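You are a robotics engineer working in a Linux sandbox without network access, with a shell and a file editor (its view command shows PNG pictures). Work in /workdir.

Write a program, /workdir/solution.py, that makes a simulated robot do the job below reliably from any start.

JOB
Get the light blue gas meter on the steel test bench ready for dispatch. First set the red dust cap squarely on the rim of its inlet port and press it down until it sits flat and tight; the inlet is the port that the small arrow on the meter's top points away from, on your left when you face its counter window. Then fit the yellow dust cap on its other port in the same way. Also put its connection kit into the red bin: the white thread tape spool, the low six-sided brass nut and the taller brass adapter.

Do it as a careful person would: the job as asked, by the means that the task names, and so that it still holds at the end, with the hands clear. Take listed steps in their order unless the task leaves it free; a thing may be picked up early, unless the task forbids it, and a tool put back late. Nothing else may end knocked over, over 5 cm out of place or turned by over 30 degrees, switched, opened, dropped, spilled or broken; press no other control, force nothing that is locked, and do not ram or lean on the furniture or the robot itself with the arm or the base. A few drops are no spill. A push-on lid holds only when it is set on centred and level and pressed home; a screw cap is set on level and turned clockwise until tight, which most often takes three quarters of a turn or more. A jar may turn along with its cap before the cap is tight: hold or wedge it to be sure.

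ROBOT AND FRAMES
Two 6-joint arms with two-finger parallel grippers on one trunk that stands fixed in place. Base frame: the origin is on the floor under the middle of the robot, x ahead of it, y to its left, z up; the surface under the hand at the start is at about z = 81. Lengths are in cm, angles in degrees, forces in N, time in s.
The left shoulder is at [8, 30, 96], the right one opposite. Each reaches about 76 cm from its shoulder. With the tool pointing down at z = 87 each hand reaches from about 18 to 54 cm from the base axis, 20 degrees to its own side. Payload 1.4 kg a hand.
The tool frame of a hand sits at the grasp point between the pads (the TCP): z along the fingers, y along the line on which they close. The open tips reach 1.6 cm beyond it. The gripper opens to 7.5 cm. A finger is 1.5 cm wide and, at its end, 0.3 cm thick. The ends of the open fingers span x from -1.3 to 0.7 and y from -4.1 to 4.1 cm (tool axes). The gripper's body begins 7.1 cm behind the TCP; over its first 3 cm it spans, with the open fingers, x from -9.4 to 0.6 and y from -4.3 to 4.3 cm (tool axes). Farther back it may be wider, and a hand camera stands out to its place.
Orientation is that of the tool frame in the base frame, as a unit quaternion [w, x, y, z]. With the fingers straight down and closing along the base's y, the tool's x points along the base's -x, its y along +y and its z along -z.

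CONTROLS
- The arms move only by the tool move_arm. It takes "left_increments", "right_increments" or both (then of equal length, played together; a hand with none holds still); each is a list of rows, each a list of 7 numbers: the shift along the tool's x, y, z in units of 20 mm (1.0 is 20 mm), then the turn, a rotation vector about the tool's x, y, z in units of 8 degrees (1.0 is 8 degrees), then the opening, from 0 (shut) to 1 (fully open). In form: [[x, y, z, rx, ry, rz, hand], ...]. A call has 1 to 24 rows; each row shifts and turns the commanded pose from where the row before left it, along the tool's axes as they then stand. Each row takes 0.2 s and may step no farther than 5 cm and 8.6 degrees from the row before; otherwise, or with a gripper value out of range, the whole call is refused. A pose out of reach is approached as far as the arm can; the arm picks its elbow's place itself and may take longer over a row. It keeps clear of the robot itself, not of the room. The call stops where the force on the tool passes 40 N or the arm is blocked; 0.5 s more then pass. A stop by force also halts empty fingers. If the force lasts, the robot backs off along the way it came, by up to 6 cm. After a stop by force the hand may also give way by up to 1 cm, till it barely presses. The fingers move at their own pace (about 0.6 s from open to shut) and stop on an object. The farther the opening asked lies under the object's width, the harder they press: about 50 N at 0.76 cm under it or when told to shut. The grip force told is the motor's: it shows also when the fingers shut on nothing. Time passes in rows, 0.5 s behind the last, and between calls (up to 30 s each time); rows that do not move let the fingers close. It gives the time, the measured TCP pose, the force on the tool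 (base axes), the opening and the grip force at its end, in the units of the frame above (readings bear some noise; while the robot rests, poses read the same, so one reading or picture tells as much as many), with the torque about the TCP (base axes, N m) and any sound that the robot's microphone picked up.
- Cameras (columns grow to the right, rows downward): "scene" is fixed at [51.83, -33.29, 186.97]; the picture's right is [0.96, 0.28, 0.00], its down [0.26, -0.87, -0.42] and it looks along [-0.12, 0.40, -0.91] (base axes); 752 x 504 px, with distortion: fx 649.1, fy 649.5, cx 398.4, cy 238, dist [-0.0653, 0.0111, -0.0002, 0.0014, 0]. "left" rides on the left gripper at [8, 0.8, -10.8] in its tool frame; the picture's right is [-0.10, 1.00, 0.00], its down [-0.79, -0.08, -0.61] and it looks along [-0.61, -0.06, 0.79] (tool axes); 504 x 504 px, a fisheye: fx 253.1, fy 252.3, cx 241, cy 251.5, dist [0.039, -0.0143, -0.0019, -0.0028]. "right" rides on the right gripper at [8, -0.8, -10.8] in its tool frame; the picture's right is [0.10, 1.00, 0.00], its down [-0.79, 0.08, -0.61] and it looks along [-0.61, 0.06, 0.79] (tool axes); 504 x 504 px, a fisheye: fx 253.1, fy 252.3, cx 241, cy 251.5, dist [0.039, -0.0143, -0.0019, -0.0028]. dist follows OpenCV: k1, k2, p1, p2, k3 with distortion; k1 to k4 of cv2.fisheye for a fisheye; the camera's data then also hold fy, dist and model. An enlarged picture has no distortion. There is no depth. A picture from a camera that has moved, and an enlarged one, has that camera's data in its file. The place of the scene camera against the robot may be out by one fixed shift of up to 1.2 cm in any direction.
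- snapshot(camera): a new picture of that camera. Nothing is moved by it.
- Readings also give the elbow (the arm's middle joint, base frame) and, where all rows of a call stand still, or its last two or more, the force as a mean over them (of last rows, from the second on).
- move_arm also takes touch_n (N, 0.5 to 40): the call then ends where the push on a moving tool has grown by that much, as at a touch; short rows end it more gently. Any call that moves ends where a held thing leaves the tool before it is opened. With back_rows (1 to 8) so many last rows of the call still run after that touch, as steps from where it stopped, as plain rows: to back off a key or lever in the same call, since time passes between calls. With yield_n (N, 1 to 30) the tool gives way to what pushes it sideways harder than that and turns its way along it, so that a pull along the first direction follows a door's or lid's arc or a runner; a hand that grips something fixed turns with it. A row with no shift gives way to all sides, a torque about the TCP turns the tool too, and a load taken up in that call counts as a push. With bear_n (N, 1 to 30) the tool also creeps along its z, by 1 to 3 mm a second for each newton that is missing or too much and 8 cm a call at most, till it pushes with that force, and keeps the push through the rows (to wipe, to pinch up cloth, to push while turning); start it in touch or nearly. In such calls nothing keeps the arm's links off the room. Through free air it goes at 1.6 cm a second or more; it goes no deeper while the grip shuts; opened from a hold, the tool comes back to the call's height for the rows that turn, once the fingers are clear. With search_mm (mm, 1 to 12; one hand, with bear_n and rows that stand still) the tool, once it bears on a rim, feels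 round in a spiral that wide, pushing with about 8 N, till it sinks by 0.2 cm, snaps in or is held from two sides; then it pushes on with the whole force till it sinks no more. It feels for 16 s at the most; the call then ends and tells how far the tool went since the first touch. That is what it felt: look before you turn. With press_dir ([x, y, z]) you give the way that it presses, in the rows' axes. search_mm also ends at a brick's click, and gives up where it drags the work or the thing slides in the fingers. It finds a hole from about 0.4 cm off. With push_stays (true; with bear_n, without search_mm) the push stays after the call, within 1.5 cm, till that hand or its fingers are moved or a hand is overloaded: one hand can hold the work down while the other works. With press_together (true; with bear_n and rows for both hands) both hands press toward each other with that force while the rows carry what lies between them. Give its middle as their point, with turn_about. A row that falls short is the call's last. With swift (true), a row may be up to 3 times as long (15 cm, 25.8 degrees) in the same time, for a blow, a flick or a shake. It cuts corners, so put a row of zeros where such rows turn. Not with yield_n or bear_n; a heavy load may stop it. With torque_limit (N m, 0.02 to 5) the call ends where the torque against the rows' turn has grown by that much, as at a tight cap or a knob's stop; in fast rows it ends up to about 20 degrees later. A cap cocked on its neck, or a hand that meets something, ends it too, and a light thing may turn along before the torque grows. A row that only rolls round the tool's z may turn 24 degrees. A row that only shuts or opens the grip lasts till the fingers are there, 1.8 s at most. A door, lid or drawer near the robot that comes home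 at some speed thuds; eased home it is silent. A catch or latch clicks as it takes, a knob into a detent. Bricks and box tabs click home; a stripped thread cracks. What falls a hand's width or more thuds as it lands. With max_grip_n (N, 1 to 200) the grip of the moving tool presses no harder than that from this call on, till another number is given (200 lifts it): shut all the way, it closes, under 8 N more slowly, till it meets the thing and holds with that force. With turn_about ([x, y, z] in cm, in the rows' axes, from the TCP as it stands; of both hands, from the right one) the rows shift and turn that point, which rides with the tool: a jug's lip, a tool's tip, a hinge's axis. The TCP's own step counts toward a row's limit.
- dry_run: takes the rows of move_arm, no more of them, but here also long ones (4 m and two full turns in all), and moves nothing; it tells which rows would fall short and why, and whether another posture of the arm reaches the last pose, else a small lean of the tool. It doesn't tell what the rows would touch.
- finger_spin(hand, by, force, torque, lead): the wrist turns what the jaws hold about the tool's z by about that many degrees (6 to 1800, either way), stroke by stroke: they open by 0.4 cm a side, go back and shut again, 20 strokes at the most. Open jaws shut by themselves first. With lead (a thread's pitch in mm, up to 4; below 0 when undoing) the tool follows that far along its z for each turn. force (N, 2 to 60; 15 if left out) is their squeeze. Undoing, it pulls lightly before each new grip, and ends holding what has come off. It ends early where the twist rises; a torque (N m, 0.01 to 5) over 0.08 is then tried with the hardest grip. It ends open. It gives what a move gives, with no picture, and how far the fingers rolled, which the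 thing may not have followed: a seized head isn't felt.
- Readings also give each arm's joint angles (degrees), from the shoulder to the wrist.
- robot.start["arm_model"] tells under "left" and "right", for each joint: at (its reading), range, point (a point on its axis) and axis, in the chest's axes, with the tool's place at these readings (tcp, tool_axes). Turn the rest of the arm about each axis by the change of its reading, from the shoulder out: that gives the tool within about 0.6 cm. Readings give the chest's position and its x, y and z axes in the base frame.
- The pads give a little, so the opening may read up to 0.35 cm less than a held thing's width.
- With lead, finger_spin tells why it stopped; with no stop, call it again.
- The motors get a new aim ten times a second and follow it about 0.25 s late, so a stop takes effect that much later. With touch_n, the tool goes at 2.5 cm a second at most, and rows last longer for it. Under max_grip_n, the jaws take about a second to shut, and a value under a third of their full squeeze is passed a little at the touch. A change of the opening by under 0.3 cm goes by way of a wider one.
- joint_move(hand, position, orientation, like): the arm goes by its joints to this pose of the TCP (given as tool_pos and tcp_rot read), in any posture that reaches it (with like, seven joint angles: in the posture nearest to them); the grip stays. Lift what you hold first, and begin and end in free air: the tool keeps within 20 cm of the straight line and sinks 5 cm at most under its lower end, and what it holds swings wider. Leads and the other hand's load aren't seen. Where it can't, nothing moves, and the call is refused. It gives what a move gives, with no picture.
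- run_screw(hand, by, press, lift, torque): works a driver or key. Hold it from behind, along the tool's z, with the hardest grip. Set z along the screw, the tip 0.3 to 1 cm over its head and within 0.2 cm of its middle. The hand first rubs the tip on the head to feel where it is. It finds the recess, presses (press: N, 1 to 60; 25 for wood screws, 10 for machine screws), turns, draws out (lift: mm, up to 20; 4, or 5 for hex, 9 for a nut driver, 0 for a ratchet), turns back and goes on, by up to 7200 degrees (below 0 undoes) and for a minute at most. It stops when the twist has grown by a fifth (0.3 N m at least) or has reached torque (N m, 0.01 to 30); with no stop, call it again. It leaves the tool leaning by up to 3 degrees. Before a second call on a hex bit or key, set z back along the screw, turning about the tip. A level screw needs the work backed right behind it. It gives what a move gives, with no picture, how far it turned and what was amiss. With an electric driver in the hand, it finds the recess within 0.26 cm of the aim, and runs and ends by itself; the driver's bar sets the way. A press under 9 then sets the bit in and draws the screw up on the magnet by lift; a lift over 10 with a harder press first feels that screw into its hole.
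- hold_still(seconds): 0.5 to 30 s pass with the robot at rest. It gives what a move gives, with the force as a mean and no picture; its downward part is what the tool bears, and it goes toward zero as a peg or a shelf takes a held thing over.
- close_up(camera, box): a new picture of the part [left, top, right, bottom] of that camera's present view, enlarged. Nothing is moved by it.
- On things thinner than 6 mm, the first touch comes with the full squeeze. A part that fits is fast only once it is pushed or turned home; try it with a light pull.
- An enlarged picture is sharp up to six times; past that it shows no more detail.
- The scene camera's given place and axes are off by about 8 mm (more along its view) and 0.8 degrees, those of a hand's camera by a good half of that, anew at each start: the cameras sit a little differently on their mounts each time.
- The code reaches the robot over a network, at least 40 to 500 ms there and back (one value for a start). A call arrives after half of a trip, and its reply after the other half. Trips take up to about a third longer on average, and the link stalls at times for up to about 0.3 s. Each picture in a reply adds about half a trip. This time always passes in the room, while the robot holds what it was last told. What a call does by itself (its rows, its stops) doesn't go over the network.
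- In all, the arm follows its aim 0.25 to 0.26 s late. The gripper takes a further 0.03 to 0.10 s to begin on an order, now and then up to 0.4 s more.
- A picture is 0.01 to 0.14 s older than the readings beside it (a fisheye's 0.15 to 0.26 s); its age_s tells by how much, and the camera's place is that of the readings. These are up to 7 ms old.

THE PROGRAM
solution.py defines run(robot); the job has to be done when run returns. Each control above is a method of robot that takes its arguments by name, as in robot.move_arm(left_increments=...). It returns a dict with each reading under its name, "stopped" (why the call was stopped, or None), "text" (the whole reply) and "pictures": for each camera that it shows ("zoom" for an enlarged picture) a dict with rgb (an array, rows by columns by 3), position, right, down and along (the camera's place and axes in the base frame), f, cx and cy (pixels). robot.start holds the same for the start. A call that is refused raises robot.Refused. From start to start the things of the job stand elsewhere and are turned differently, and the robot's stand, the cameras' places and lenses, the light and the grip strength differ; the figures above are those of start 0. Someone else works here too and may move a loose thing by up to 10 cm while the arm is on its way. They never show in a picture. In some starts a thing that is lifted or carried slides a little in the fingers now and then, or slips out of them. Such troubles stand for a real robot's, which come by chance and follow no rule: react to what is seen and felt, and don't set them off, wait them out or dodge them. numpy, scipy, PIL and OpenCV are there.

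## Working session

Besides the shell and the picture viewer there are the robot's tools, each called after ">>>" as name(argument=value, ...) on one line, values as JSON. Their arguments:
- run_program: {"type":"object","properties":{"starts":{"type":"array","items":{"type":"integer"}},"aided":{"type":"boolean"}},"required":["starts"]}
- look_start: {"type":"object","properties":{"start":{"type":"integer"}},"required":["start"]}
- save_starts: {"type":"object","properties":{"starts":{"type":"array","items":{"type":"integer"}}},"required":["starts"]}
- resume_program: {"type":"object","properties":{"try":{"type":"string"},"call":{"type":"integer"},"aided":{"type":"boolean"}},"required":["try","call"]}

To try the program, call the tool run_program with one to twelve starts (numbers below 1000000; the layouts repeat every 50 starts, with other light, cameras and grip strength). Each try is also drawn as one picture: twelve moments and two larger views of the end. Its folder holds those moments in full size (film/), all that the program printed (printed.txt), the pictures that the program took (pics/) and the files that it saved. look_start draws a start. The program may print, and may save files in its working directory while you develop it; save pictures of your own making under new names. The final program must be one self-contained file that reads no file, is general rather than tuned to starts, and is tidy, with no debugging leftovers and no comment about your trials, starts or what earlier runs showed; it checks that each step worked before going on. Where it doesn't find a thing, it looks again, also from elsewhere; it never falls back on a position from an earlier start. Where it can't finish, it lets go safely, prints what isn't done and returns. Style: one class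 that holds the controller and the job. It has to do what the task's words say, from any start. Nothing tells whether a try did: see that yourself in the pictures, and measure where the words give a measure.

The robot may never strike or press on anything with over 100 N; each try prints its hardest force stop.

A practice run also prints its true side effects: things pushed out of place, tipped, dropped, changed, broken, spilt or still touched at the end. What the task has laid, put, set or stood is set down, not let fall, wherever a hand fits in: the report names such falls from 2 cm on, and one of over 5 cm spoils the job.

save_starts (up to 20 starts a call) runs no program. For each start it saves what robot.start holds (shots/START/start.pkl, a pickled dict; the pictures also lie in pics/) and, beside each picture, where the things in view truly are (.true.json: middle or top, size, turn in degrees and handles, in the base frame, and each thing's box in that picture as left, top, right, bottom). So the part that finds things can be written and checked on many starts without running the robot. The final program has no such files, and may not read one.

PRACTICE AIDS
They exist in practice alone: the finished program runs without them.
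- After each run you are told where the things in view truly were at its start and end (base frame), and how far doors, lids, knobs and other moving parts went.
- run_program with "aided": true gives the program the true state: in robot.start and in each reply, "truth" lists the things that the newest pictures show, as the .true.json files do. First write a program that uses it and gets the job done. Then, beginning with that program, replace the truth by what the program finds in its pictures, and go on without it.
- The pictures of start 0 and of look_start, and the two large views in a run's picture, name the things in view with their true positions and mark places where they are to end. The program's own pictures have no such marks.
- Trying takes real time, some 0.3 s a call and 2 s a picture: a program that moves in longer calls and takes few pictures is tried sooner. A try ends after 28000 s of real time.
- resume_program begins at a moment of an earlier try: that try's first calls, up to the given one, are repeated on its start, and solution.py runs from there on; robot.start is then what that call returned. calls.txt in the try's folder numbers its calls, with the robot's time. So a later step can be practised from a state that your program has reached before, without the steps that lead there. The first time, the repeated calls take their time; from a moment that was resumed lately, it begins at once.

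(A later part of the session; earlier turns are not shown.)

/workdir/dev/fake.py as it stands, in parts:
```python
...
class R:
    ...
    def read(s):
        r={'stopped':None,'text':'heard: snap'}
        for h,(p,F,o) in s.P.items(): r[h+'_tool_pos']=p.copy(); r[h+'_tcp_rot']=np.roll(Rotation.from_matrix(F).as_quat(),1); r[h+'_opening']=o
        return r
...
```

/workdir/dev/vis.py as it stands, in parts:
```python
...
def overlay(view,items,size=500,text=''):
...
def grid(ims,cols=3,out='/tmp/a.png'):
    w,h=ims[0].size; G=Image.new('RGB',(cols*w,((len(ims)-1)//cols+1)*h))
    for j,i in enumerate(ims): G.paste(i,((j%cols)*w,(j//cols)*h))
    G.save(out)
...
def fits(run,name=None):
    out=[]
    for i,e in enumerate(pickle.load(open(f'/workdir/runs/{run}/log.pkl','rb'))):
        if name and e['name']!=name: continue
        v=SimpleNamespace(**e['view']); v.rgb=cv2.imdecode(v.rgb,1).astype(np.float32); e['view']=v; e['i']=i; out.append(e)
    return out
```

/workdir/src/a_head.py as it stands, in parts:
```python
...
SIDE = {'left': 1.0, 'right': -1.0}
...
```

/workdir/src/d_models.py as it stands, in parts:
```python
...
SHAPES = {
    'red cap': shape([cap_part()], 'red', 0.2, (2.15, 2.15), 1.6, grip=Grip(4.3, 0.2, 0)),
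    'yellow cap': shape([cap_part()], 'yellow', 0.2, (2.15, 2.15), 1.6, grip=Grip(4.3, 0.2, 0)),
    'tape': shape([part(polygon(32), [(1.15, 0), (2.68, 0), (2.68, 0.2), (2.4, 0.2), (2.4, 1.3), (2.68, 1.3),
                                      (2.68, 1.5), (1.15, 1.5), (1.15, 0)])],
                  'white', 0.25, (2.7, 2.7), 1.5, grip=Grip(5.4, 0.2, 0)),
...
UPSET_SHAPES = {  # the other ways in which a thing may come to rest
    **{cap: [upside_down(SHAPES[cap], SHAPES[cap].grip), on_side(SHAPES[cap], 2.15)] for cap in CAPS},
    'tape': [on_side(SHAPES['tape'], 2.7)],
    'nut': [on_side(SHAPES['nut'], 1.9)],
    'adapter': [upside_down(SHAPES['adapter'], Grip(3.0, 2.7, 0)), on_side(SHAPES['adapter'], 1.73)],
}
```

```bash
cd /workdir && grep -vE "creep|skew|in sight|arrow|lip |best " runs/026_start7/log.txt | sed -n 1,110p | cut -c1-150
```

```text
[8 9] mount left [ 0.19 -0.12  0.24] 8
[16 18] mount right [ 0.7  -0.19  0.13] 8
[16 18] == survey meter bin red cap yellow cap tape nut adapter
[18 18]   fit#0 meter scene [ 59.9 -12.2 106.2] y91 ln [ 0. -0.] sup 0.81 err [-0.2 -1.7  0.6] ty-90 tt0
[19 18]   fit#1 bin scene [62.   9.2 86.7] y-176 ln [0. 0.] sup 0.63 err [-1.4 -1.5  5.7] ty3 tt0
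[20 18]   fit#2 red cap scene [ 52.9 -28.4  82. ] y0 ln [0. 0.] sup 0.48 err [-0.1 -2.4  1. ] ty-90 tt0
[21 18]   fit#3 red cap scene [64.4  2.9 81.2] y0 ln [0. 0.] sup 0.15 err [11.4 28.9  0.2] ty-90 tt0
[22 18]   fit#4 red cap scene [65.7  7.8 81.3] y-0 ln [-0. -0.] sup 0.09 err [12.7 33.8  0.3] ty-90 tt0
[23 18]   fit#5 red cap scene [61.  13.6 80.7] y-0 ln [-0.  0.] sup 0.14 err [ 8.  39.6 -0.3] ty-90 tt0
[24 18]   fit#6 red cap scene [67.2 14.  81.3] y0 ln [-0. -0.] sup 0.22 err [14.2 40.   0.3] ty-90 tt0
[25 18]   fit#7 red cap scene [ 52.7 -19.7 105.3] y-0 ln [-0.  0.] sup 0.17 err [-0.3  6.3 24.3] ty-90 tt0
[26 18]   fit#8 yellow cap scene [ 51.  -34.2  82.7] y-0 ln [ 0. -0.] sup 0.67 err [ 0.  -2.2  1.7] ty-90 tt0
[27 18]   fit#9 tape scene [50.1  6.9 81.2] y0 ln [0. 0.] sup 0.75 err [-0.8 -2.5  0.2] ty60 tt0
[28 18]   fit#10 nut scene [ 51.1 -35.1  81.3] y7 ln [-0.  0.] sup 0.19 err [-11.3 -63.3   0.3] ty-163 tt0
[29 18]   fit#11 nut scene [62.6 40.2 80.8] y52 ln [-0. -0.] sup 0.37 err [ 0.2 12.  -0.2] ty-163 tt0
[30 18]   fit#12 nut scene [61.3 25.9 80.7] y49 ln [0. 0.] sup 0.65 err [-1.1 -2.3 -0.3] ty-163 tt0
[31 18]   fit#13 adapter scene [ 51.3 -34.2  80.9] y38 ln [-0. -0.] sup 0.17 err [-12.8 -76.8  -0.1] ty-40 tt0
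[32 18]   fit#14 adapter scene [62.6 40.1 81.6] y51 ln [ 0. -0.] sup 0.73 err [-1.5 -2.5  0.6] ty-40 tt0
[33 33] travel r at [ 32.9 -32.  104.6] tilt 19 hd -0 op 7.5
[35 33]   fit#15 red cap hand [ 54.5 -25.3  83.8] y0 ln [0. 4.] sup 0.84 err [1.5 0.7 2.8] ty-90 tt0
[36 38] travel r at [ 23.2 -47.   99.3] tilt 2 hd -45 op 7.5
[36 38] == locate meter right
[38 46] travel r at [ 52.  -14.4 121.3] tilt 55 hd 18 op 7.5
[39 46]   fit#16 meter hand [ 60.1  -9.7 107.5] y-87 ln [-0. -1.] sup 0.82 err [-0.   0.8  1.9] ty-90 tt0
[39 46] == locate red cap
[40 52] travel r at [ 41.5 -25.6 104.8] tilt 26 hd 6 op 7.5
[41 52]   fit#17 yellow cap hand [ 51.7 -31.2  82.7] y-0 ln [-0.  2.] sup 0.90 err [0.7 0.8 1.7] ty-90 tt0
[42 52]   fit#18 red cap hand [ 52.9 -25.3  82.4] y-0 ln [-0.  1.] sup 0.87 err [-0.1  0.7  1.4] ty-90 tt0
[43 52] edge 45.127713566092446
[43 52] == fetch_cap right red cap right
[43 52] == pick right red cap
[44 59] travel r at [ 52.6 -26.1  90.5] tilt 32 hd 69 op 6.9
[45 59]   fit#20 red cap hand [ 54.1 -26.6  82. ] y0 ln [3. 4.] sup 0.82 err [ 1.1 -0.6  1. ] ty-90 tt0
[50 65] fingers r at [ 53.5 -26.9  83.7] tilt 32 hd 70 op 4.17
[52 70] travel r at [ 49.8 -40.3  93.3] tilt 33 hd 70 op 4.17
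[52 70] == put right
[59 79] fingers r at [ 49.8 -40.4  83.8] tilt 32 hd 69 op 5.08
[60 82] == locate red cap right
[61 87] travel r at [ 46.5 -38.6  95. ] tilt 26 hd -13 op 5.08
[62 87]   fit#21 yellow cap hand [ 50.9 -31.9  82.8] y-0 ln [-2.  2.] sup 0.87 err [-0.1  0.1  1.8] ty-90 tt0
[63 87]   fit#22 red cap hand [ 49.8 -39.1  82.4] y-0 ln [-1.  1.] sup 0.89 err [-0.1 -0.   1.4] ty-90 tt0
[63 87] == pick right red cap
[65 95] travel r at [ 49.2 -39.6  93.5] tilt 80 hd 35 op 6.91
[66 95]   fit#23 red cap hand [ 49.5 -40.5  82.3] y0 ln [4. 1.] sup 0.45 err [-0.4 -1.4  1.3] ty-90 tt0
upsetting red cap the red cap is no longer where it was
[66 95] == get_clear
[67 97] fingers r at [ 49.2 -39.6  93.4] tilt 80 hd 35 op 7.46
[68 99] == locate yellow cap
[69 105] travel r at [ 45.3 -31.1  94.6] tilt 32 hd -2 op 7.46
[70 105]   fit#24 red cap hand [ 49.8 -38.8  82.4] y0 ln [-1. -1.] sup 0.90 err [-0.1  0.3  1.4] ty-90 tt0
[70 105]   fit#25 red cap UPSIDE hand [ 49.9 -38.8  82.3] y0 ln [-1. -1.] sup 0.93 err [-0.   0.3  1.3] ty-90 tt0
[70 105]   fit#26 red cap SIDE hand [ 49.8 -38.8  80.8] y-114 ln [1. 2.] sup 0.41 err [-0.1  0.3 -0.2] ty-90 tt0
[71 105]   fit#27 yellow cap hand [ 50.7 -31.8  82.6] y-0 ln [-0.  1.] sup 0.82 err [-0.3  0.2  1.6] ty-90 tt0
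[71 105] == fetch_cap right yellow cap right
[71 105] == pick right yellow cap
[72 113] travel r at [ 50.3 -31.3  90.4] tilt 60 hd -45 op 6.86
[73 113]   fit#28 yellow cap hand [ 50.3 -30.9  82.3] y-0 ln [-4.  1.] sup 0.79 err [-0.7  1.1  1.3] ty-90 tt0
[74 115] travel r at [ 49.5 -31.   89.3] tilt 60 hd -40 op 6.86
[75 115]   fit#29 yellow cap hand [ 50.3 -31.4  82.4] y0 ln [-1. -0.] sup 0.84 err [-0.7  0.6  1.4] ty-90 tt0
[81 122] fingers r at [ 49.6 -31.   83.9] tilt 60 hd -40 op 4.15
[84 132] travel r at [ 50.  -26.7  94.6] tilt 32 hd -89 op 4.15
[84 132] == put right
[89 139] fingers r at [ 50.  -29.4  85. ] tilt 33 hd -89 op 5.04
[90 142] == locate adapter
[92 148] travel r at [ 23.1 -46.9  98.9] tilt 4 hd -41 op 5.04
[94 156] travel l at [58.8 38.7 96.5] tilt 27 hd 10 op 7.51
[95 156]   fit#30 nut hand [63.1 28.3 81. ] y45 ln [-2.  1.] sup 0.78 err [0.7 0.1 0. ] ty-163 tt0
[96 156]   fit#31 adapter hand [64.3 42.3 81.8] y49 ln [-0.  1.] sup 0.76 err [ 0.2 -0.3  0.8] ty-40 tt0
[96 156] == pick left adapter
[97 164] travel l at [63.4 42.  91.2] tilt 51 hd 10 op 4.79
[98 164]   fit#32 adapter hand [63.8 42.8 82. ] y49 ln [-1. -0.] sup 0.68 err [-0.3  0.2  1. ] ty-40 tt0
[103 171] fingers l at [63.1 42.4 86.1] tilt 52 hd 9 op 2.1
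[106 180] travel l at [53.6 52.  93.8] tilt 38 hd -80 op 2.1
[106 180] == put left
[112 188] fingers l at [54.4 44.3 84.5] tilt 42 hd -80 op 3.0
[113 192] == locate nut
[114 196] travel l at [58.6 27.4 93.9] tilt 25 hd -2 op 3.0
[115 196]   fit#33 nut hand [62.6 27.7 81.5] y48 ln [0. 1.] sup 0.71 err [ 0.2 -0.5  0.5] ty-163 tt0
[115 196] == pick left nut
[116 202] travel l at [62.  27.8 89.1] tilt 50 hd -9 op 6.49
[117 202]   fit#34 nut hand [62.4 28.  81.8] y47 ln [ 0. -0.] sup 0.72 err [-0.  -0.2  0.8] ty-163 tt0
[123 209] fingers l at [61.6 28.1 83.5] tilt 50 hd -10 op 4.32
[126 219] travel l at [53.9 42.1 94.3] tilt 41 hd -84 op 4.29
[126 219] == put left
[133 227] fingers l at [54.6 34.3 84.9] tilt 42 hd -85 op 5.21
--- upset
[134 231] == survey red cap yellow cap adapter nut
[136 239] travel l at [23.  47.1 99. ] tilt 2 hd 46 op 5.21
[138 239]   fit#35 red cap scene [ 50.1 -41.1  83.2] y-0 ln [ 0. -0.] sup 0.84 err [ 0.2 -2.   2.2] ty-90 tt0
[138 239]   fit#36 red cap UPSIDE scene [ 50.1 -41.1  83.1] y-0 ln [ 0. -0.] sup 0.90 err [ 0.2 -2.   2.1] ty-90 tt0
[138 239]   fit#37 red cap SIDE scene [ 50.1 -41.2  81.5] y-179 ln [-0.  0.] sup 0.34 err [ 0.2 -2.1  0.5] ty-90 tt0
[139 239]   fit#38 yellow cap scene [ 50.3 -31.   82.3] y0 ln [ 0. -0.] sup 0.19 err [-0.1 -2.7  2.2] ty177 tt90
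[139 239]   fit#39 yellow cap UPSIDE scene [ 50.3 -31.2  82.1] y-0 ln [ 0. -0.] sup 0.25 err [-0.1 -2.9  2. ] ty177 tt90
[139 239]   fit#40 yellow cap SIDE scene [ 50.3 -30.4  82.7] y178 ln [-0.  0.] sup 0.69 err [-0.1 -2.1  2.6] ty177 tt90
[140 239]   fit#41 adapter scene [52.  44.2 81.8] y30 ln [0. 0.] sup 0.28 err [-1.2 -3.1  1.7] ty-156 tt90
[140 239]   fit#42 adapter UPSIDE scene [51.9 44.7 82.2] y16 ln [0. 0.] sup 0.32 err [-1.3 -2.6  2.1] ty-156 tt90
[140 239]   fit#43 adapter SIDE scene [51.7 44.6 81.3] y25 ln [0. 0.] sup 0.45 err [-1.5 -2.7  1.2] ty-156 tt90
[140 239]   fit#44 yellow cap SIDE scene [51.5 45.5 81.6] y-157 ln [0. 0.] sup 0.33 err [ 1.1 73.8  1.5] ty177 tt90
[140 239]   fit#45 nut scene [51.9 44.7 81.4] y23 ln [-0. -0.] sup 0.32 err [-2.5  9.2  1.4] ty-174 tt90
[141 239]   fit#46 adapter scene [52.2 32.7 81.6] y37 ln [0. 0.] sup 0.21 err [ -1.  -14.6   1.5] ty-156 tt90
[141 239]   fit#47 adapter UPSIDE scene [52.7 32.7 81.5] y45 ln [0. 0.] sup 0.22 err [ -0.5 -14.6   1.4] ty-156 tt90
[141 239]   fit#48 adapter SIDE scene [53.2 32.9 82.2] y-82 ln [ 0. -0.] sup 0.25 err [  0.  -14.4   2.1] ty-156 tt90
[142 239]   fit#49 adapter scene [44.6 68.2 81.4] y39 ln [-0.  0.] sup 0.10 err [-8.6 20.9  1.3] ty-156 tt90
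[142 239]   fit#50 adapter UPSIDE scene [44.4 71.3 82.8] y7 ln [-0. -0.] sup 0.12 err [-8.8 24.   2.7] ty-156 tt90
[142 239]   fit#51 adapter SIDE scene [43.3 68.3 81.6] y-149 ln [-0. -0.] sup 0.12 err [-9.9 21.   1.5] ty-156 tt90
[143 239]   fit#52 adapter scene [38.3 70.5 82. ] y38 ln [-0.  0.] sup 0.20 err [-14.9  23.2   1.9] ty-156 tt90
[143 239]   fit#53 adapter UPSIDE scene [38.3 70.3 82.2] y39 ln [-0.  0.] sup 0.24 err [-14.9  23.    2.1] ty-156 tt90
[143 239]   fit#54 adapter SIDE scene [38.  70.7 82.4] y98 ln [ 0. -0.] sup 0.28 err [-15.2  23.4   2.3] ty-156 tt90
[144 239]   fit#55 adapter scene [ 50.6 -30.7  81.8] y14 ln [-0.  0.] sup 0.21 err [ -2.6 -78.    1.7] ty-156 tt90
[144 239]   fit#56 adapter UPSIDE scene [ 49.6 -30.8  81.7] y34 ln [ 0. -0.] sup 0.23 err [ -3.6 -78.1   1.6] ty-156 tt90
```

```bash
cd /workdir && cat > /tmp/v.py <<'E'
exec(open('/workdir/dev/vis.py').read())
def show(run, ids, ov=True):
    F={e['i']:e for e in fits(run)}
    out=[]
    for i in ids:
        e=F[i]; sh=SHAPES[e['name']]
        if e.get('rest')==' UPSIDE': sh=UPSET_SHAPES[e['name']][0]
        if e.get('rest')==' SIDE': sh=UPSET_SHAPES[e['name']][-1]
        out.append(overlay(e['view'],[(sh,e['origin'],e['axes'])] if ov else [],400,f"{run} {i} {e['name']}{e['rest']} {e['support']:.2f}"))
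    return out
E
cat > /tmp/1.py <<'E'
exec(open('/tmp/v.py').read())
grid(show('026_start7',[2,23,40,43]) + show('026_start7',[23,25,40,43],False),4)
E
python /tmp/1.py; grep -E "fit#" runs/026_start0/log.txt | grep -E "red cap.*hand" | head -40 | cut -c1-130
```

```text
[44 61]   fit#19 red cap hand [ 47.6 -26.2  81.4] y-0 ln [ 0. -0.] sup 0.92 err [-0.4 -0.2  0.4] ty-90 tt0
[48 70]   fit#21 red cap hand [ 48.  -26.4  81.4] y0 ln [2. 1.] sup 0.82 err [-0.  -0.4  0.4] ty-90 tt0
[63 97]   fit#23 red cap hand [ 49.1 -39.8  81.4] y-0 ln [ 1. -1.] sup 0.86 err [-0.  -0.2  0.4] ty-87 tt0
[66 105]   fit#24 red cap hand [ 48.8 -40.   81.4] y-0 ln [ 1. -0.] sup 0.84 err [-0.3 -0.4  0.4] ty-87 tt0
[83 142]   fit#25 red cap hand [ 44.5 -40.6  82.5] y0 ln [2. 0.] sup 0.64 err [-1.   0.5  1.5] ty34 tt180
[83 142]   fit#26 red cap UPSIDE hand [ 44.6 -40.7  82.3] y-0 ln [ 1. -0.] sup 0.67 err [-0.9  0.4  1.3] ty34 tt180
[83 142]   fit#27 red cap SIDE hand [ 44.4 -40.9  80.9] y16 ln [-0. -0.] sup 0.25 err [-1.1  0.2 -0.1] ty34 tt180
[217 546]   fit#144 red cap hand [ 51.5   2.5 109.4] y-0 ln [ 1. -2.] sup 0.47 err [ 6.2 31.1 28.4] ty-179 tt90
[217 546]   fit#145 red cap UPSIDE hand [ 51.6   2.4 109.2] y-0 ln [ 2. -1.] sup 0.45 err [ 6.3 31.  28.2] ty-179 tt90
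[217 546]   fit#146 red cap SIDE hand [ 52.5   5.3 110.1] y152 ln [ 1. -0.] sup 0.66 err [ 7.2 33.9 29.1] ty-179 tt90
[219 546]   fit#147 red cap hand [59.1 10.9 80.8] y-0 ln [-0. -1.] sup 0.18 err [13.8 39.5 -0.2] ty-179 tt90
[219 546]   fit#148 red cap UPSIDE hand [60.  11.1 79. ] y-0 ln [ 1. -0.] sup 0.21 err [14.7 39.7 -2. ] ty-179 tt90
[219 546]   fit#149 red cap SIDE hand [58.2 11.  83.2] y-85 ln [ 0. -1.] sup 0.23 err [12.9 39.6  2.2] ty-179 tt90
[220 546]   fit#150 red cap hand [63.8 13.5 77.9] y0 ln [1. 0.] sup 0.05 err [18.5 42.1 -3.1] ty-179 tt90
[220 546]   fit#151 red cap UPSIDE hand [64.1 13.5 77.5] y-0 ln [ 0. -1.] sup 0.04 err [18.8 42.1 -3.5] ty-179 tt90
[220 546]   fit#152 red cap SIDE hand [63.9 13.4 78.1] y106 ln [-0.  1.] sup 0.14 err [18.6 42.  -2.9] ty-179 tt90
[221 546]   fit#153 red cap hand [86.7 10.2 78. ] y-0 ln [-0.  0.] sup 0.22 err [41.4 38.8 -3. ] ty-179 tt90
[221 546]   fit#154 red cap UPSIDE hand [83.3 12.  83.4] y0 ln [-0.  0.] sup 0.20 err [38.  40.6  2.4] ty-179 tt90
[221 546]   fit#155 red cap SIDE hand [84.5 10.8 83.7] y174 ln [-0.  0.] sup 0.53 err [39.2 39.4  2.7] ty-179 tt90
[222 546]   fit#156 red cap hand [ 45.1 -37.5  83.1] y-0 ln [ 0. -1.] sup 0.59 err [-0.4  3.6  2.1] ty34 tt180
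[222 546]   fit#157 red cap UPSIDE hand [ 46.1 -41.6  78.9] y0 ln [2. 1.] sup 0.73 err [ 0.6 -0.5 -2.1] ty34 tt180
[222 546]   fit#158 red cap SIDE hand [ 45.1 -36.5  81.8] y9 ln [ 0. -0.] sup 0.47 err [-0.4  4.6  0.8] ty34 tt180
[233 596]   fit#168 red cap hand [ 45.2 -41.1  81.4] y-0 ln [-0.  0.] sup 0.87 err [-0.3 -0.   0.4] ty34 tt180
[233 596]   fit#169 red cap UPSIDE hand [ 45.3 -41.2  81.2] y0 ln [-0. -1.] sup 0.99 err [-0.2 -0.1  0.2] ty34 tt180
[233 596]   fit#170 red cap SIDE hand [ 44.7 -41.   80.5] y74 ln [0. 1.] sup 0.53 err [-0.8  0.1 -0.5] ty34 tt180
[236 611]   fit#171 red cap hand [ 45.2 -41.4  81.2] y-0 ln [ 1. -1.] sup 0.84 err [-0.3 -0.3  0.2] ty34 tt180
[236 611]   fit#172 red cap UPSIDE hand [ 45.1 -41.5  81.2] y-0 ln [ 1. -1.] sup 0.97 err [-0.4 -0.4  0.2] ty34 tt180
[236 611]   fit#173 red cap SIDE hand [ 46.1 -41.4  79.6] y106 ln [-0.  1.] sup 0.22 err [ 0.6 -0.3 -1.4] ty34 tt180
[257 666]   fit#176 red cap hand [ 44.  -46.4  83. ] y-0 ln [-1.  1.] sup 0.60 err [-1.   0.1  2. ] ty-123 tt0
[257 666]   fit#177 red cap UPSIDE hand [ 43.4 -46.3  83.7] y0 ln [-1. -2.] sup 0.69 err [-1.6  0.2  2.7] ty-123 tt0
[257 666]   fit#178 red cap SIDE hand [ 43.9 -46.4  81.4] y-112 ln [-1. -2.] sup 0.38 err [-1.1  0.1  0.4] ty-123 tt0
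[260 678]   fit#179 red cap hand [ 42.6 -45.5  84.8] y-0 ln [-1.  0.] sup 0.30 err [-2.4  1.   3.8] ty-123 tt0
[260 678]   fit#180 red cap UPSIDE hand [ 42.9 -45.4  84.7] y-0 ln [-1.  1.] sup 0.26 err [-2.1  1.1  3.7] ty-123 tt0
[260 678]   fit#181 red cap SIDE hand [ 45.1 -48.4  85.2] y-164 ln [-0. -0.] sup 0.32 err [ 0.1 -1.9  4.2] ty-123 tt0
[269 707]   fit#184 red cap hand [ 45.  -46.9  81.6] y-0 ln [ 0. -1.] sup 0.87 err [-0.  -0.4  0.6] ty-123 tt0
[269 707]   fit#185 red cap UPSIDE hand [ 45.  -46.9  81.4] y0 ln [1. 0.] sup 0.91 err [ 0.  -0.4  0.4] ty-123 tt0
[269 707]   fit#186 red cap SIDE hand [ 44.6 -46.8  80.5] y68 ln [1. 2.] sup 0.55 err [-0.4 -0.3 -0.5] ty-123 tt0
[272 717]   fit#187 red cap hand [ 44.7 -46.8  81.4] y-0 ln [ 1. -1.] sup 0.90 err [-0.3 -0.3  0.4] ty-123 tt0
[272 717]   fit#188 red cap UPSIDE hand [ 44.7 -46.8  81.3] y0 ln [1. 0.] sup 0.84 err [-0.3 -0.3  0.3] ty-123 tt0
[272 717]   fit#189 red cap SIDE hand [ 45.3 -45.3  79.6] y-166 ln [1. 0.] sup 0.14 err [ 0.3  1.2 -1.4] ty-123 tt0
```

View /tmp/a.png

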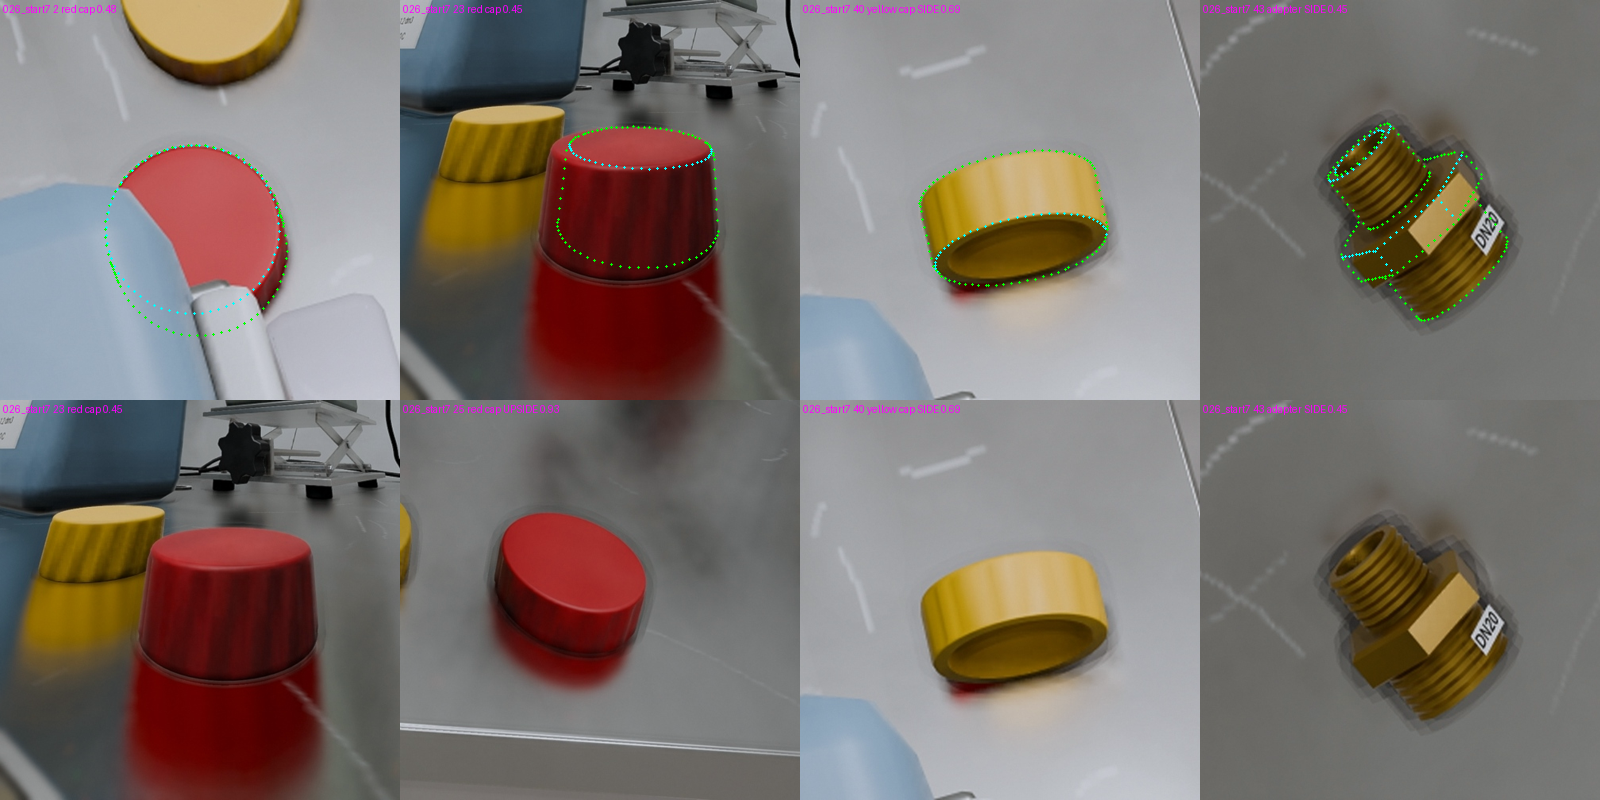

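```bash
cd /workdir && cat > /tmp/1.py <<'E'
exec(open('/tmp/v.py').read())
grid(show('026_start0',[26,169,172,177]) + show('026_start0',[146,155,157,179]),4)
E
python /tmp/1.py
```

```text
(no output)
```

View /tmp/a.png

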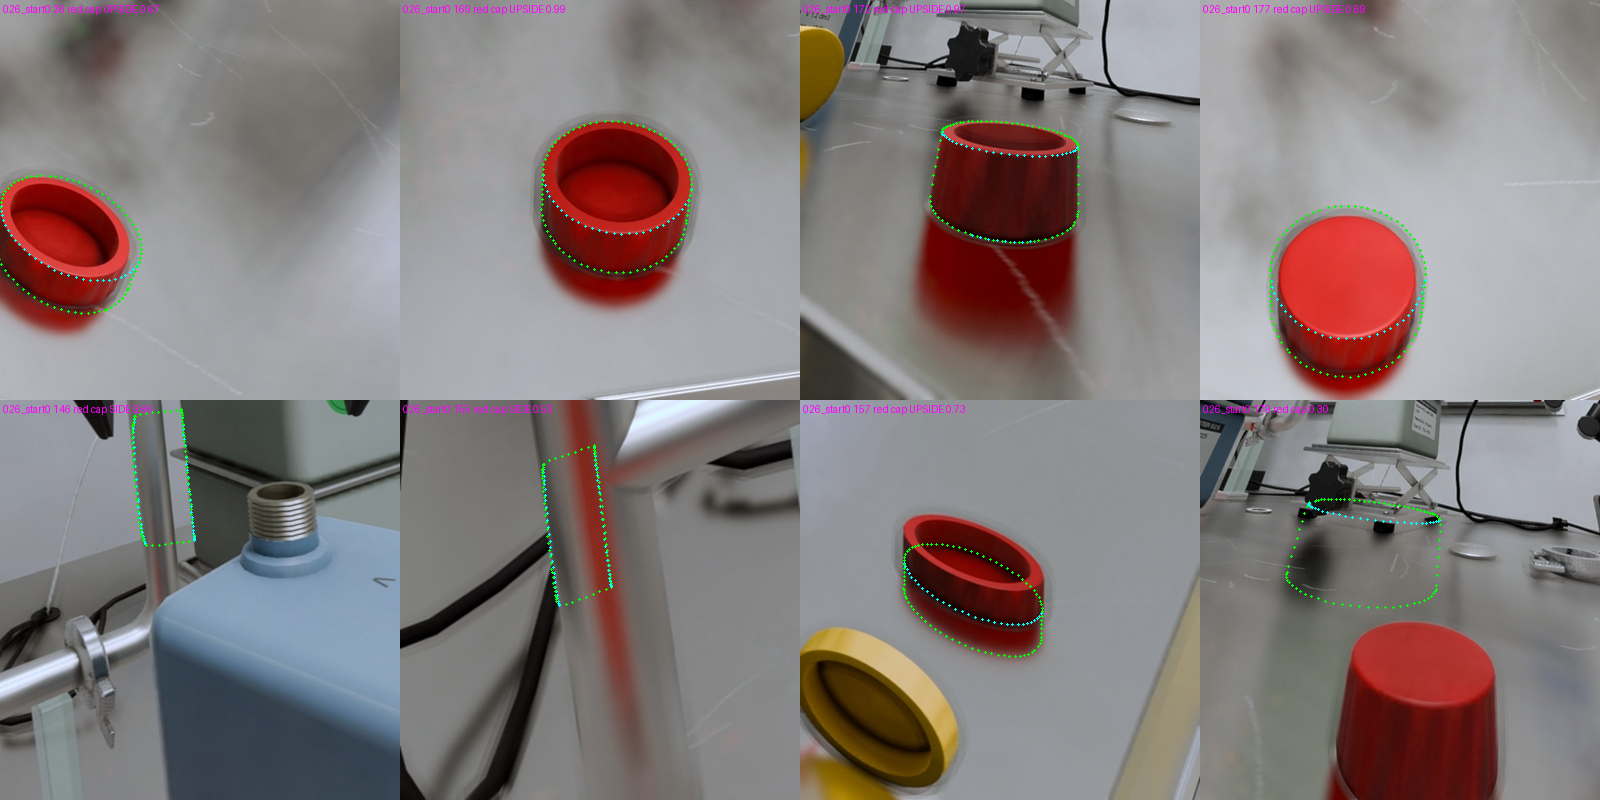

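```bash
cd /workdir && grep -vE "skew|in sight|arrow|lip |fit#" runs/026_start0/log.txt | tail -62 | cut -c1-170; grep -vE "^\[|^ " runs/026_start7/log.txt
```

```text
[430 1079] travel l at [40.1 32.1 93.2] tilt 26 hd 6 op 5.75
[432 1079] == pick left nut
[432 1079]   best nut score 1.96 [45.01 32.01 82.27] [0. 0. 1.]
[433 1096] travel l at [45.2 32.1 89. ] tilt 36 hd 15 op 6.5
[434 1096]   best nut score 1.95 [44.88 31.99 82.28] [0. 0. 1.]
[435 1101]   creep 1 l at [44.8 32.  85.2] tilt 35 hd 15 op 6.5 miss [-0.11 -0.04 -0.06] lead [ 0.   1.   0.1 -0.1  0.1 -0.2]
[436 1102]   creep 1 l at [44.8 32.  82.2] tilt 35 hd 15 op 6.5 miss [-0.03  0.   -0.03] lead [-0.4  1.   0.1 -0.1 -0.5 -0.1]
[437 1104] fingers l at [44.9 32.  82.3] tilt 35 hd 15 op 4.31
[438 1106]   creep 1 l at [44.7 32.  88. ] tilt 34 hd 15 op 4.31 miss [-0.16 -0.06 -0.24] lead [-0.4 -0.6 -0.2 -0.3 -0.3 -0. ]
[438 1106] == locate bin left
[440 1115] travel l at [ 54.1  16.7 101.4] tilt 28 hd -14 op 4.31
[441 1115]   best bin score 0.39 [59.91 14.73 84.62] [0. 0. 1.]
[442 1122] travel l at [60.  14.8 95.6] tilt 35 hd -9 op 4.29
[443 1122]   best bin score 0.40 [59.85 14.78 84.22] [0. 0. 1.]
[443 1122] == put left
[445 1130]   creep 2 l at [59.8 14.8 93.3] tilt 36 hd -9 op 4.29 miss [-0.02 -0.01  0.07] lead [ 0.1  0.3 -2.6  1.6  0.1  0.2]
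[447 1133]   creep 2 l at [60.  14.7 87.4] tilt 35 hd -9 op 4.29 miss [ 0.14 -0.07  0.13] lead [ 0.2 -0.3 -0.5  1.  -0.3  0.2]
[450 1136]   creep 3 l at [60.2 14.6 84.2] tilt 36 hd -10 op 4.29 miss [ 0.38 -0.2   0.33] lead [ 0.1  0.9  0.8  1.9  0.1 -0.2]
[452 1139] fingers l at [60.4 14.5 84.3] tilt 36 hd -10 op 5.2
[453 1142]   creep 1 l at [59.9 14.9 94.2] tilt 35 hd -9 op 5.2 miss [ 0.03  0.12 -0.03] lead [ 0.   0.7 -2.9  2.6 -0.2  0.2]
[453 1142] == locate bin left
[454 1144] travel l at [51.9 16.9 98.1] tilt 26 hd -14 op 5.2
[456 1144] == stow adapter
[456 1144] == locate bin left
[457 1153] travel l at [51.7 16.8 98.7] tilt 26 hd -14 op 5.2
[458 1153] == locate adapter
[459 1159] travel l at [41.6 45.7 97.6] tilt 25 hd 25 op 5.2
[460 1159] == pick left adapter
[460 1159]   best adapter score 1.94 [45.05 47.23 83.68] [0. 0. 1.]
[461 1173] travel l at [45.3 47.2 90.5] tilt 28 hd 10 op 6.6
adapter: the adapter is no longer where it was
[462 1173] == get_clear
[463 1186] fingers l at [45.4 47.1 90.4] tilt 28 hd 10 op 7.5
[464 1188]   creep 1 l at [45.3 47.2 96. ] tilt 28 hd 10 op 7.5 miss [-0.08  0.1  -0.42] lead [-0.  -0.6 -0.4  0.4  0.1 -0.1]
[464 1188] == stow adapter
[464 1188] == locate bin left
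[465 1192] travel l at [ 51.4  17.3 100.2] tilt 27 hd -15 op 7.5
[466 1192] == locate adapter
[467 1199] travel l at [42.2 44.3 93.6] tilt 26 hd 23 op 7.5
[468 1199] == pick left adapter
[468 1199]   best adapter score 1.89 [45.53 47.5  83.11] [0. 0. 1.]
[469 1216] travel l at [45.4 47.2 89.3] tilt 27 hd -0 op 6.58
[470 1216]   best adapter score 1.95 [46.17 47.36 82.77] [0. 0. 1.]
[472 1228]   creep 2 l at [46.1 47.3 85.6] tilt 27 hd -0 op 6.58 miss [-0.1  -0.02 -0.16] lead [ 0.2  0.8  0.2 -0.3  0.5  0.7]
[474 1230]   creep 2 l at [46.1 47.3 82.7] tilt 27 hd 0 op 6.58 miss [-0.04 -0.06 -0.07] lead [ 0.1  0.9  0.5 -0.5  0.4  0.5]
[475 1232] fingers l at [46.1 47.3 82.7] tilt 27 hd 0 op 3.9
[476 1234]   creep 1 l at [46.  47.2 88. ] tilt 26 hd 0 op 3.9 miss [-0.19 -0.11 -0.72] lead [ 0.1 -1.2 -0.1 -0.2  0.3  0.3]
[476 1234] == locate bin left
[478 1241] travel l at [ 54.   16.4 101.4] tilt 27 hd -15 op 3.9
[479 1241]   best bin score -0.96 [55.78 18.44 85.63] [0. 0. 1.]
[480 1247] travel l at [55.5 18.3 96.3] tilt 24 hd 5 op 3.9
[481 1247]   best bin score -0.98 [56.09 19.01 85.09] [0. 0. 1.]
[481 1247] == put left
[482 1252]   creep 1 l at [56.1 19.1 94.1] tilt 23 hd 6 op 3.9 miss [-0.02  0.05  0.01] lead [-0.2  1.5 -1.3  0.3  0.   0.2]
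[484 1255]   creep 2 l at [56.2 19.  88. ] tilt 23 hd 5 op 3.9 miss [ 0.08 -0.02 -0.1 ] lead [-0.1  1.2 -0.4  0.1 -0.   0.3]
[485 1256]   creep 1 l at [56.1 18.9 85. ] tilt 23 hd 6 op 3.9 miss [-0.01 -0.07  0.26] lead [ 0.1  1.5 -0.4 -0.1  0.3  0.3]
[487 1259] fingers l at [56.  19.  85.1] tilt 23 hd 6 op 4.85
[488 1263]   creep 1 l at [56.1 18.9 94.7] tilt 23 hd 5 op 4.85 miss [ 0.   -0.13 -0.35] lead [-0.   1.2 -1.6  1.   0.1  0.2]
[488 1263] == locate bin left
[489 1266] travel l at [51.6 17.4 98.8] tilt 26 hd -14 op 4.85
[493 1282] travel l at [23.5 47.1 98.9] tilt 4 hd 44 op 4.85
Not done: the yellow cap is not on the outlet
upsetting red cap the red cap is no longer where it was
--- upset
red cap: the red cap is no longer where it was
red cap: the red cap is no longer where it was
red cap: the red cap is no longer where it was
red cap: the red cap is no longer where it was
red cap: the red cap is no longer where it was
nut: the fingers missed the nut
nut: the fingers missed the nut
nut: the nut is no longer where it was
nut: the nut is no longer where it was
nut: the fingers missed the nut
adapter: the adapter is no longer where it was
Not done: the red cap is not on the inlet; the yellow cap is not on the outlet; the nut is not in the bin
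```

```bash
cd /workdir && grep -nvE "^\[|^ " runs/026_start0/log.txt; echo; awk '/fit_cap yellow/{c++} c>=4' runs/026_start0/log.txt | grep -vE "skew|in sight|arrow|lip |fit#|creep" | head -48 | cut -c1-150
```

```text
154:upsetting nut something is in the way of the nut
165:--- upset
324:red cap: there is no room for the hand at the red cap
370:red cap: the red cap did not lie the right way up
394:red cap: the red cap is no longer where it was
419:red cap: the red cap is no longer where it was
509:yellow cap: the fingers missed the yellow cap
535:yellow cap: the fingers missed the yellow cap
561:yellow cap: the fingers missed the yellow cap
587:yellow cap: the fingers missed the yellow cap
613:yellow cap: the fingers missed the yellow cap
615:meter: the arm did not arrive
725:adapter: the adapter is no longer where it was
784:Not done: the yellow cap is not on the outlet

[367 919] == fit_cap yellow cap outlet
[367 919] == locate meter right
[368 924] travel r at [ 44.7  -8.5 116.9] tilt 47 hd 28 op 2.93
[369 924] == locate yellow cap
[371 932] travel r at [ 39.1 -27.4  98.3] tilt 26 hd 3 op 2.93
[372 932] == fetch_cap right yellow cap right
[372 932] == pick right yellow cap
[372 932]   best yellow cap score 1.96 [ 44.94 -28.27  84.14] [0. 0. 1.]
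[373 939] travel r at [ 44.7 -28.1  90.3] tilt 10 hd -0 op 6.9
[374 939]   best yellow cap score 1.99 [ 45.06 -27.89  83.98] [0. 0. 1.]
[379 948] fingers r at [ 45.1 -27.9  83.8] tilt 10 hd -0 op 1.45
yellow cap: the fingers missed the yellow cap
[379 948] == get_clear
[380 950] fingers r at [ 45.  -27.9  83.8] tilt 10 hd -0 op 2.95
[381 952] == fit_cap yellow cap outlet
[381 952] == locate meter right
[382 957] travel r at [ 44.7  -8.4 116.8] tilt 46 hd 28 op 2.95
[383 957] == locate yellow cap
[385 965] travel r at [ 38.5 -27.3  98.4] tilt 26 hd 4 op 2.95
[386 965] == fetch_cap right yellow cap right
[386 965] == pick right yellow cap
[386 965]   best yellow cap score 1.92 [ 45.   -28.24  84.12] [0. 0. 1.]
[387 974] travel r at [ 44.8 -28.   90.4] tilt 10 hd 0 op 6.84
[388 974]   best yellow cap score 1.95 [ 45.19 -28.    84.  ] [0. 0. 1.]
[391 981] fingers r at [ 45.1 -28.   83.8] tilt 10 hd -0 op 1.44
yellow cap: the fingers missed the yellow cap
[391 981] == locate meter left
meter: the arm did not arrive
[395 998] == stow tape
[395 998] == locate bin left
[396 1002] travel r at [ 23.  -46.8  99.2] tilt 1 hd -43 op 1.43
[398 1011] travel l at [ 53.7  17.  102.5] tilt 28 hd -14 op 6.66
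[399 1011] == locate tape
[401 1020] travel l at [39.9 14.7 93. ] tilt 26 hd -22 op 6.66
[402 1020] == pick left tape
[402 1020]   best tape score 2.00 [44.28 13.61 82.48] [0. 0. 1.]
[403 1024] travel l at [44.5 13.5 89.2] tilt 36 hd -20 op 7.46
[404 1024]   best tape score 2.00 [44.55 13.79 82.26] [0. 0. 1.]
[408 1031] fingers l at [44.7 13.7 82.4] tilt 35 hd -20 op 4.89
[409 1033] == locate bin left
[411 1041] travel l at [ 54.   16.2 101.5] tilt 28 hd -15 op 4.89
[412 1041]   best bin score 0.99 [59.86 14.94 83.53] [0. 0. 1.]
[413 1047] travel l at [60.  15.1 94.7] tilt 37 hd -5 op 4.87
[414 1047]   best bin score 0.99 [59.75 14.92 82.95] [0. 0. 1.]
[414 1047] == put left
[422 1061] fingers l at [60.  14.9 83. ] tilt 36 hd -5 op 5.75
[423 1063] == locate bin left
[424 1066] travel l at [ 54.3  16.2 100.7] tilt 27 hd -14 op 5.75
```

```bash
cd /workdir && ls shots | tr '\n' ' ' && python - <<'E'
import glob
from PIL import Image
ims=[]
for s in (0,2,5,9,12,17):
    f=glob.glob(f'/workdir/shots/{s}/pics/*scene*.png') or glob.glob(f'/workdir/shots/{s}/*scene*.png')
    ims.append(Image.open(f[0]).convert('RGB').crop((0,0,752,420)))
G=Image.new('RGB',(752*2,420*3))
for j,i in enumerate(ims): G.paste(i,((j%2)*752,(j//2)*420))
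G.save('/tmp/a.png')
E
```

```text
0 1 10 11 12 13 14 15 16 17 18 19 2 3 4 5 50 51 52 53 54 55 56 57 58 59 6 60 61 62 63 64 65 66 67 68 69 7 8 9 
```

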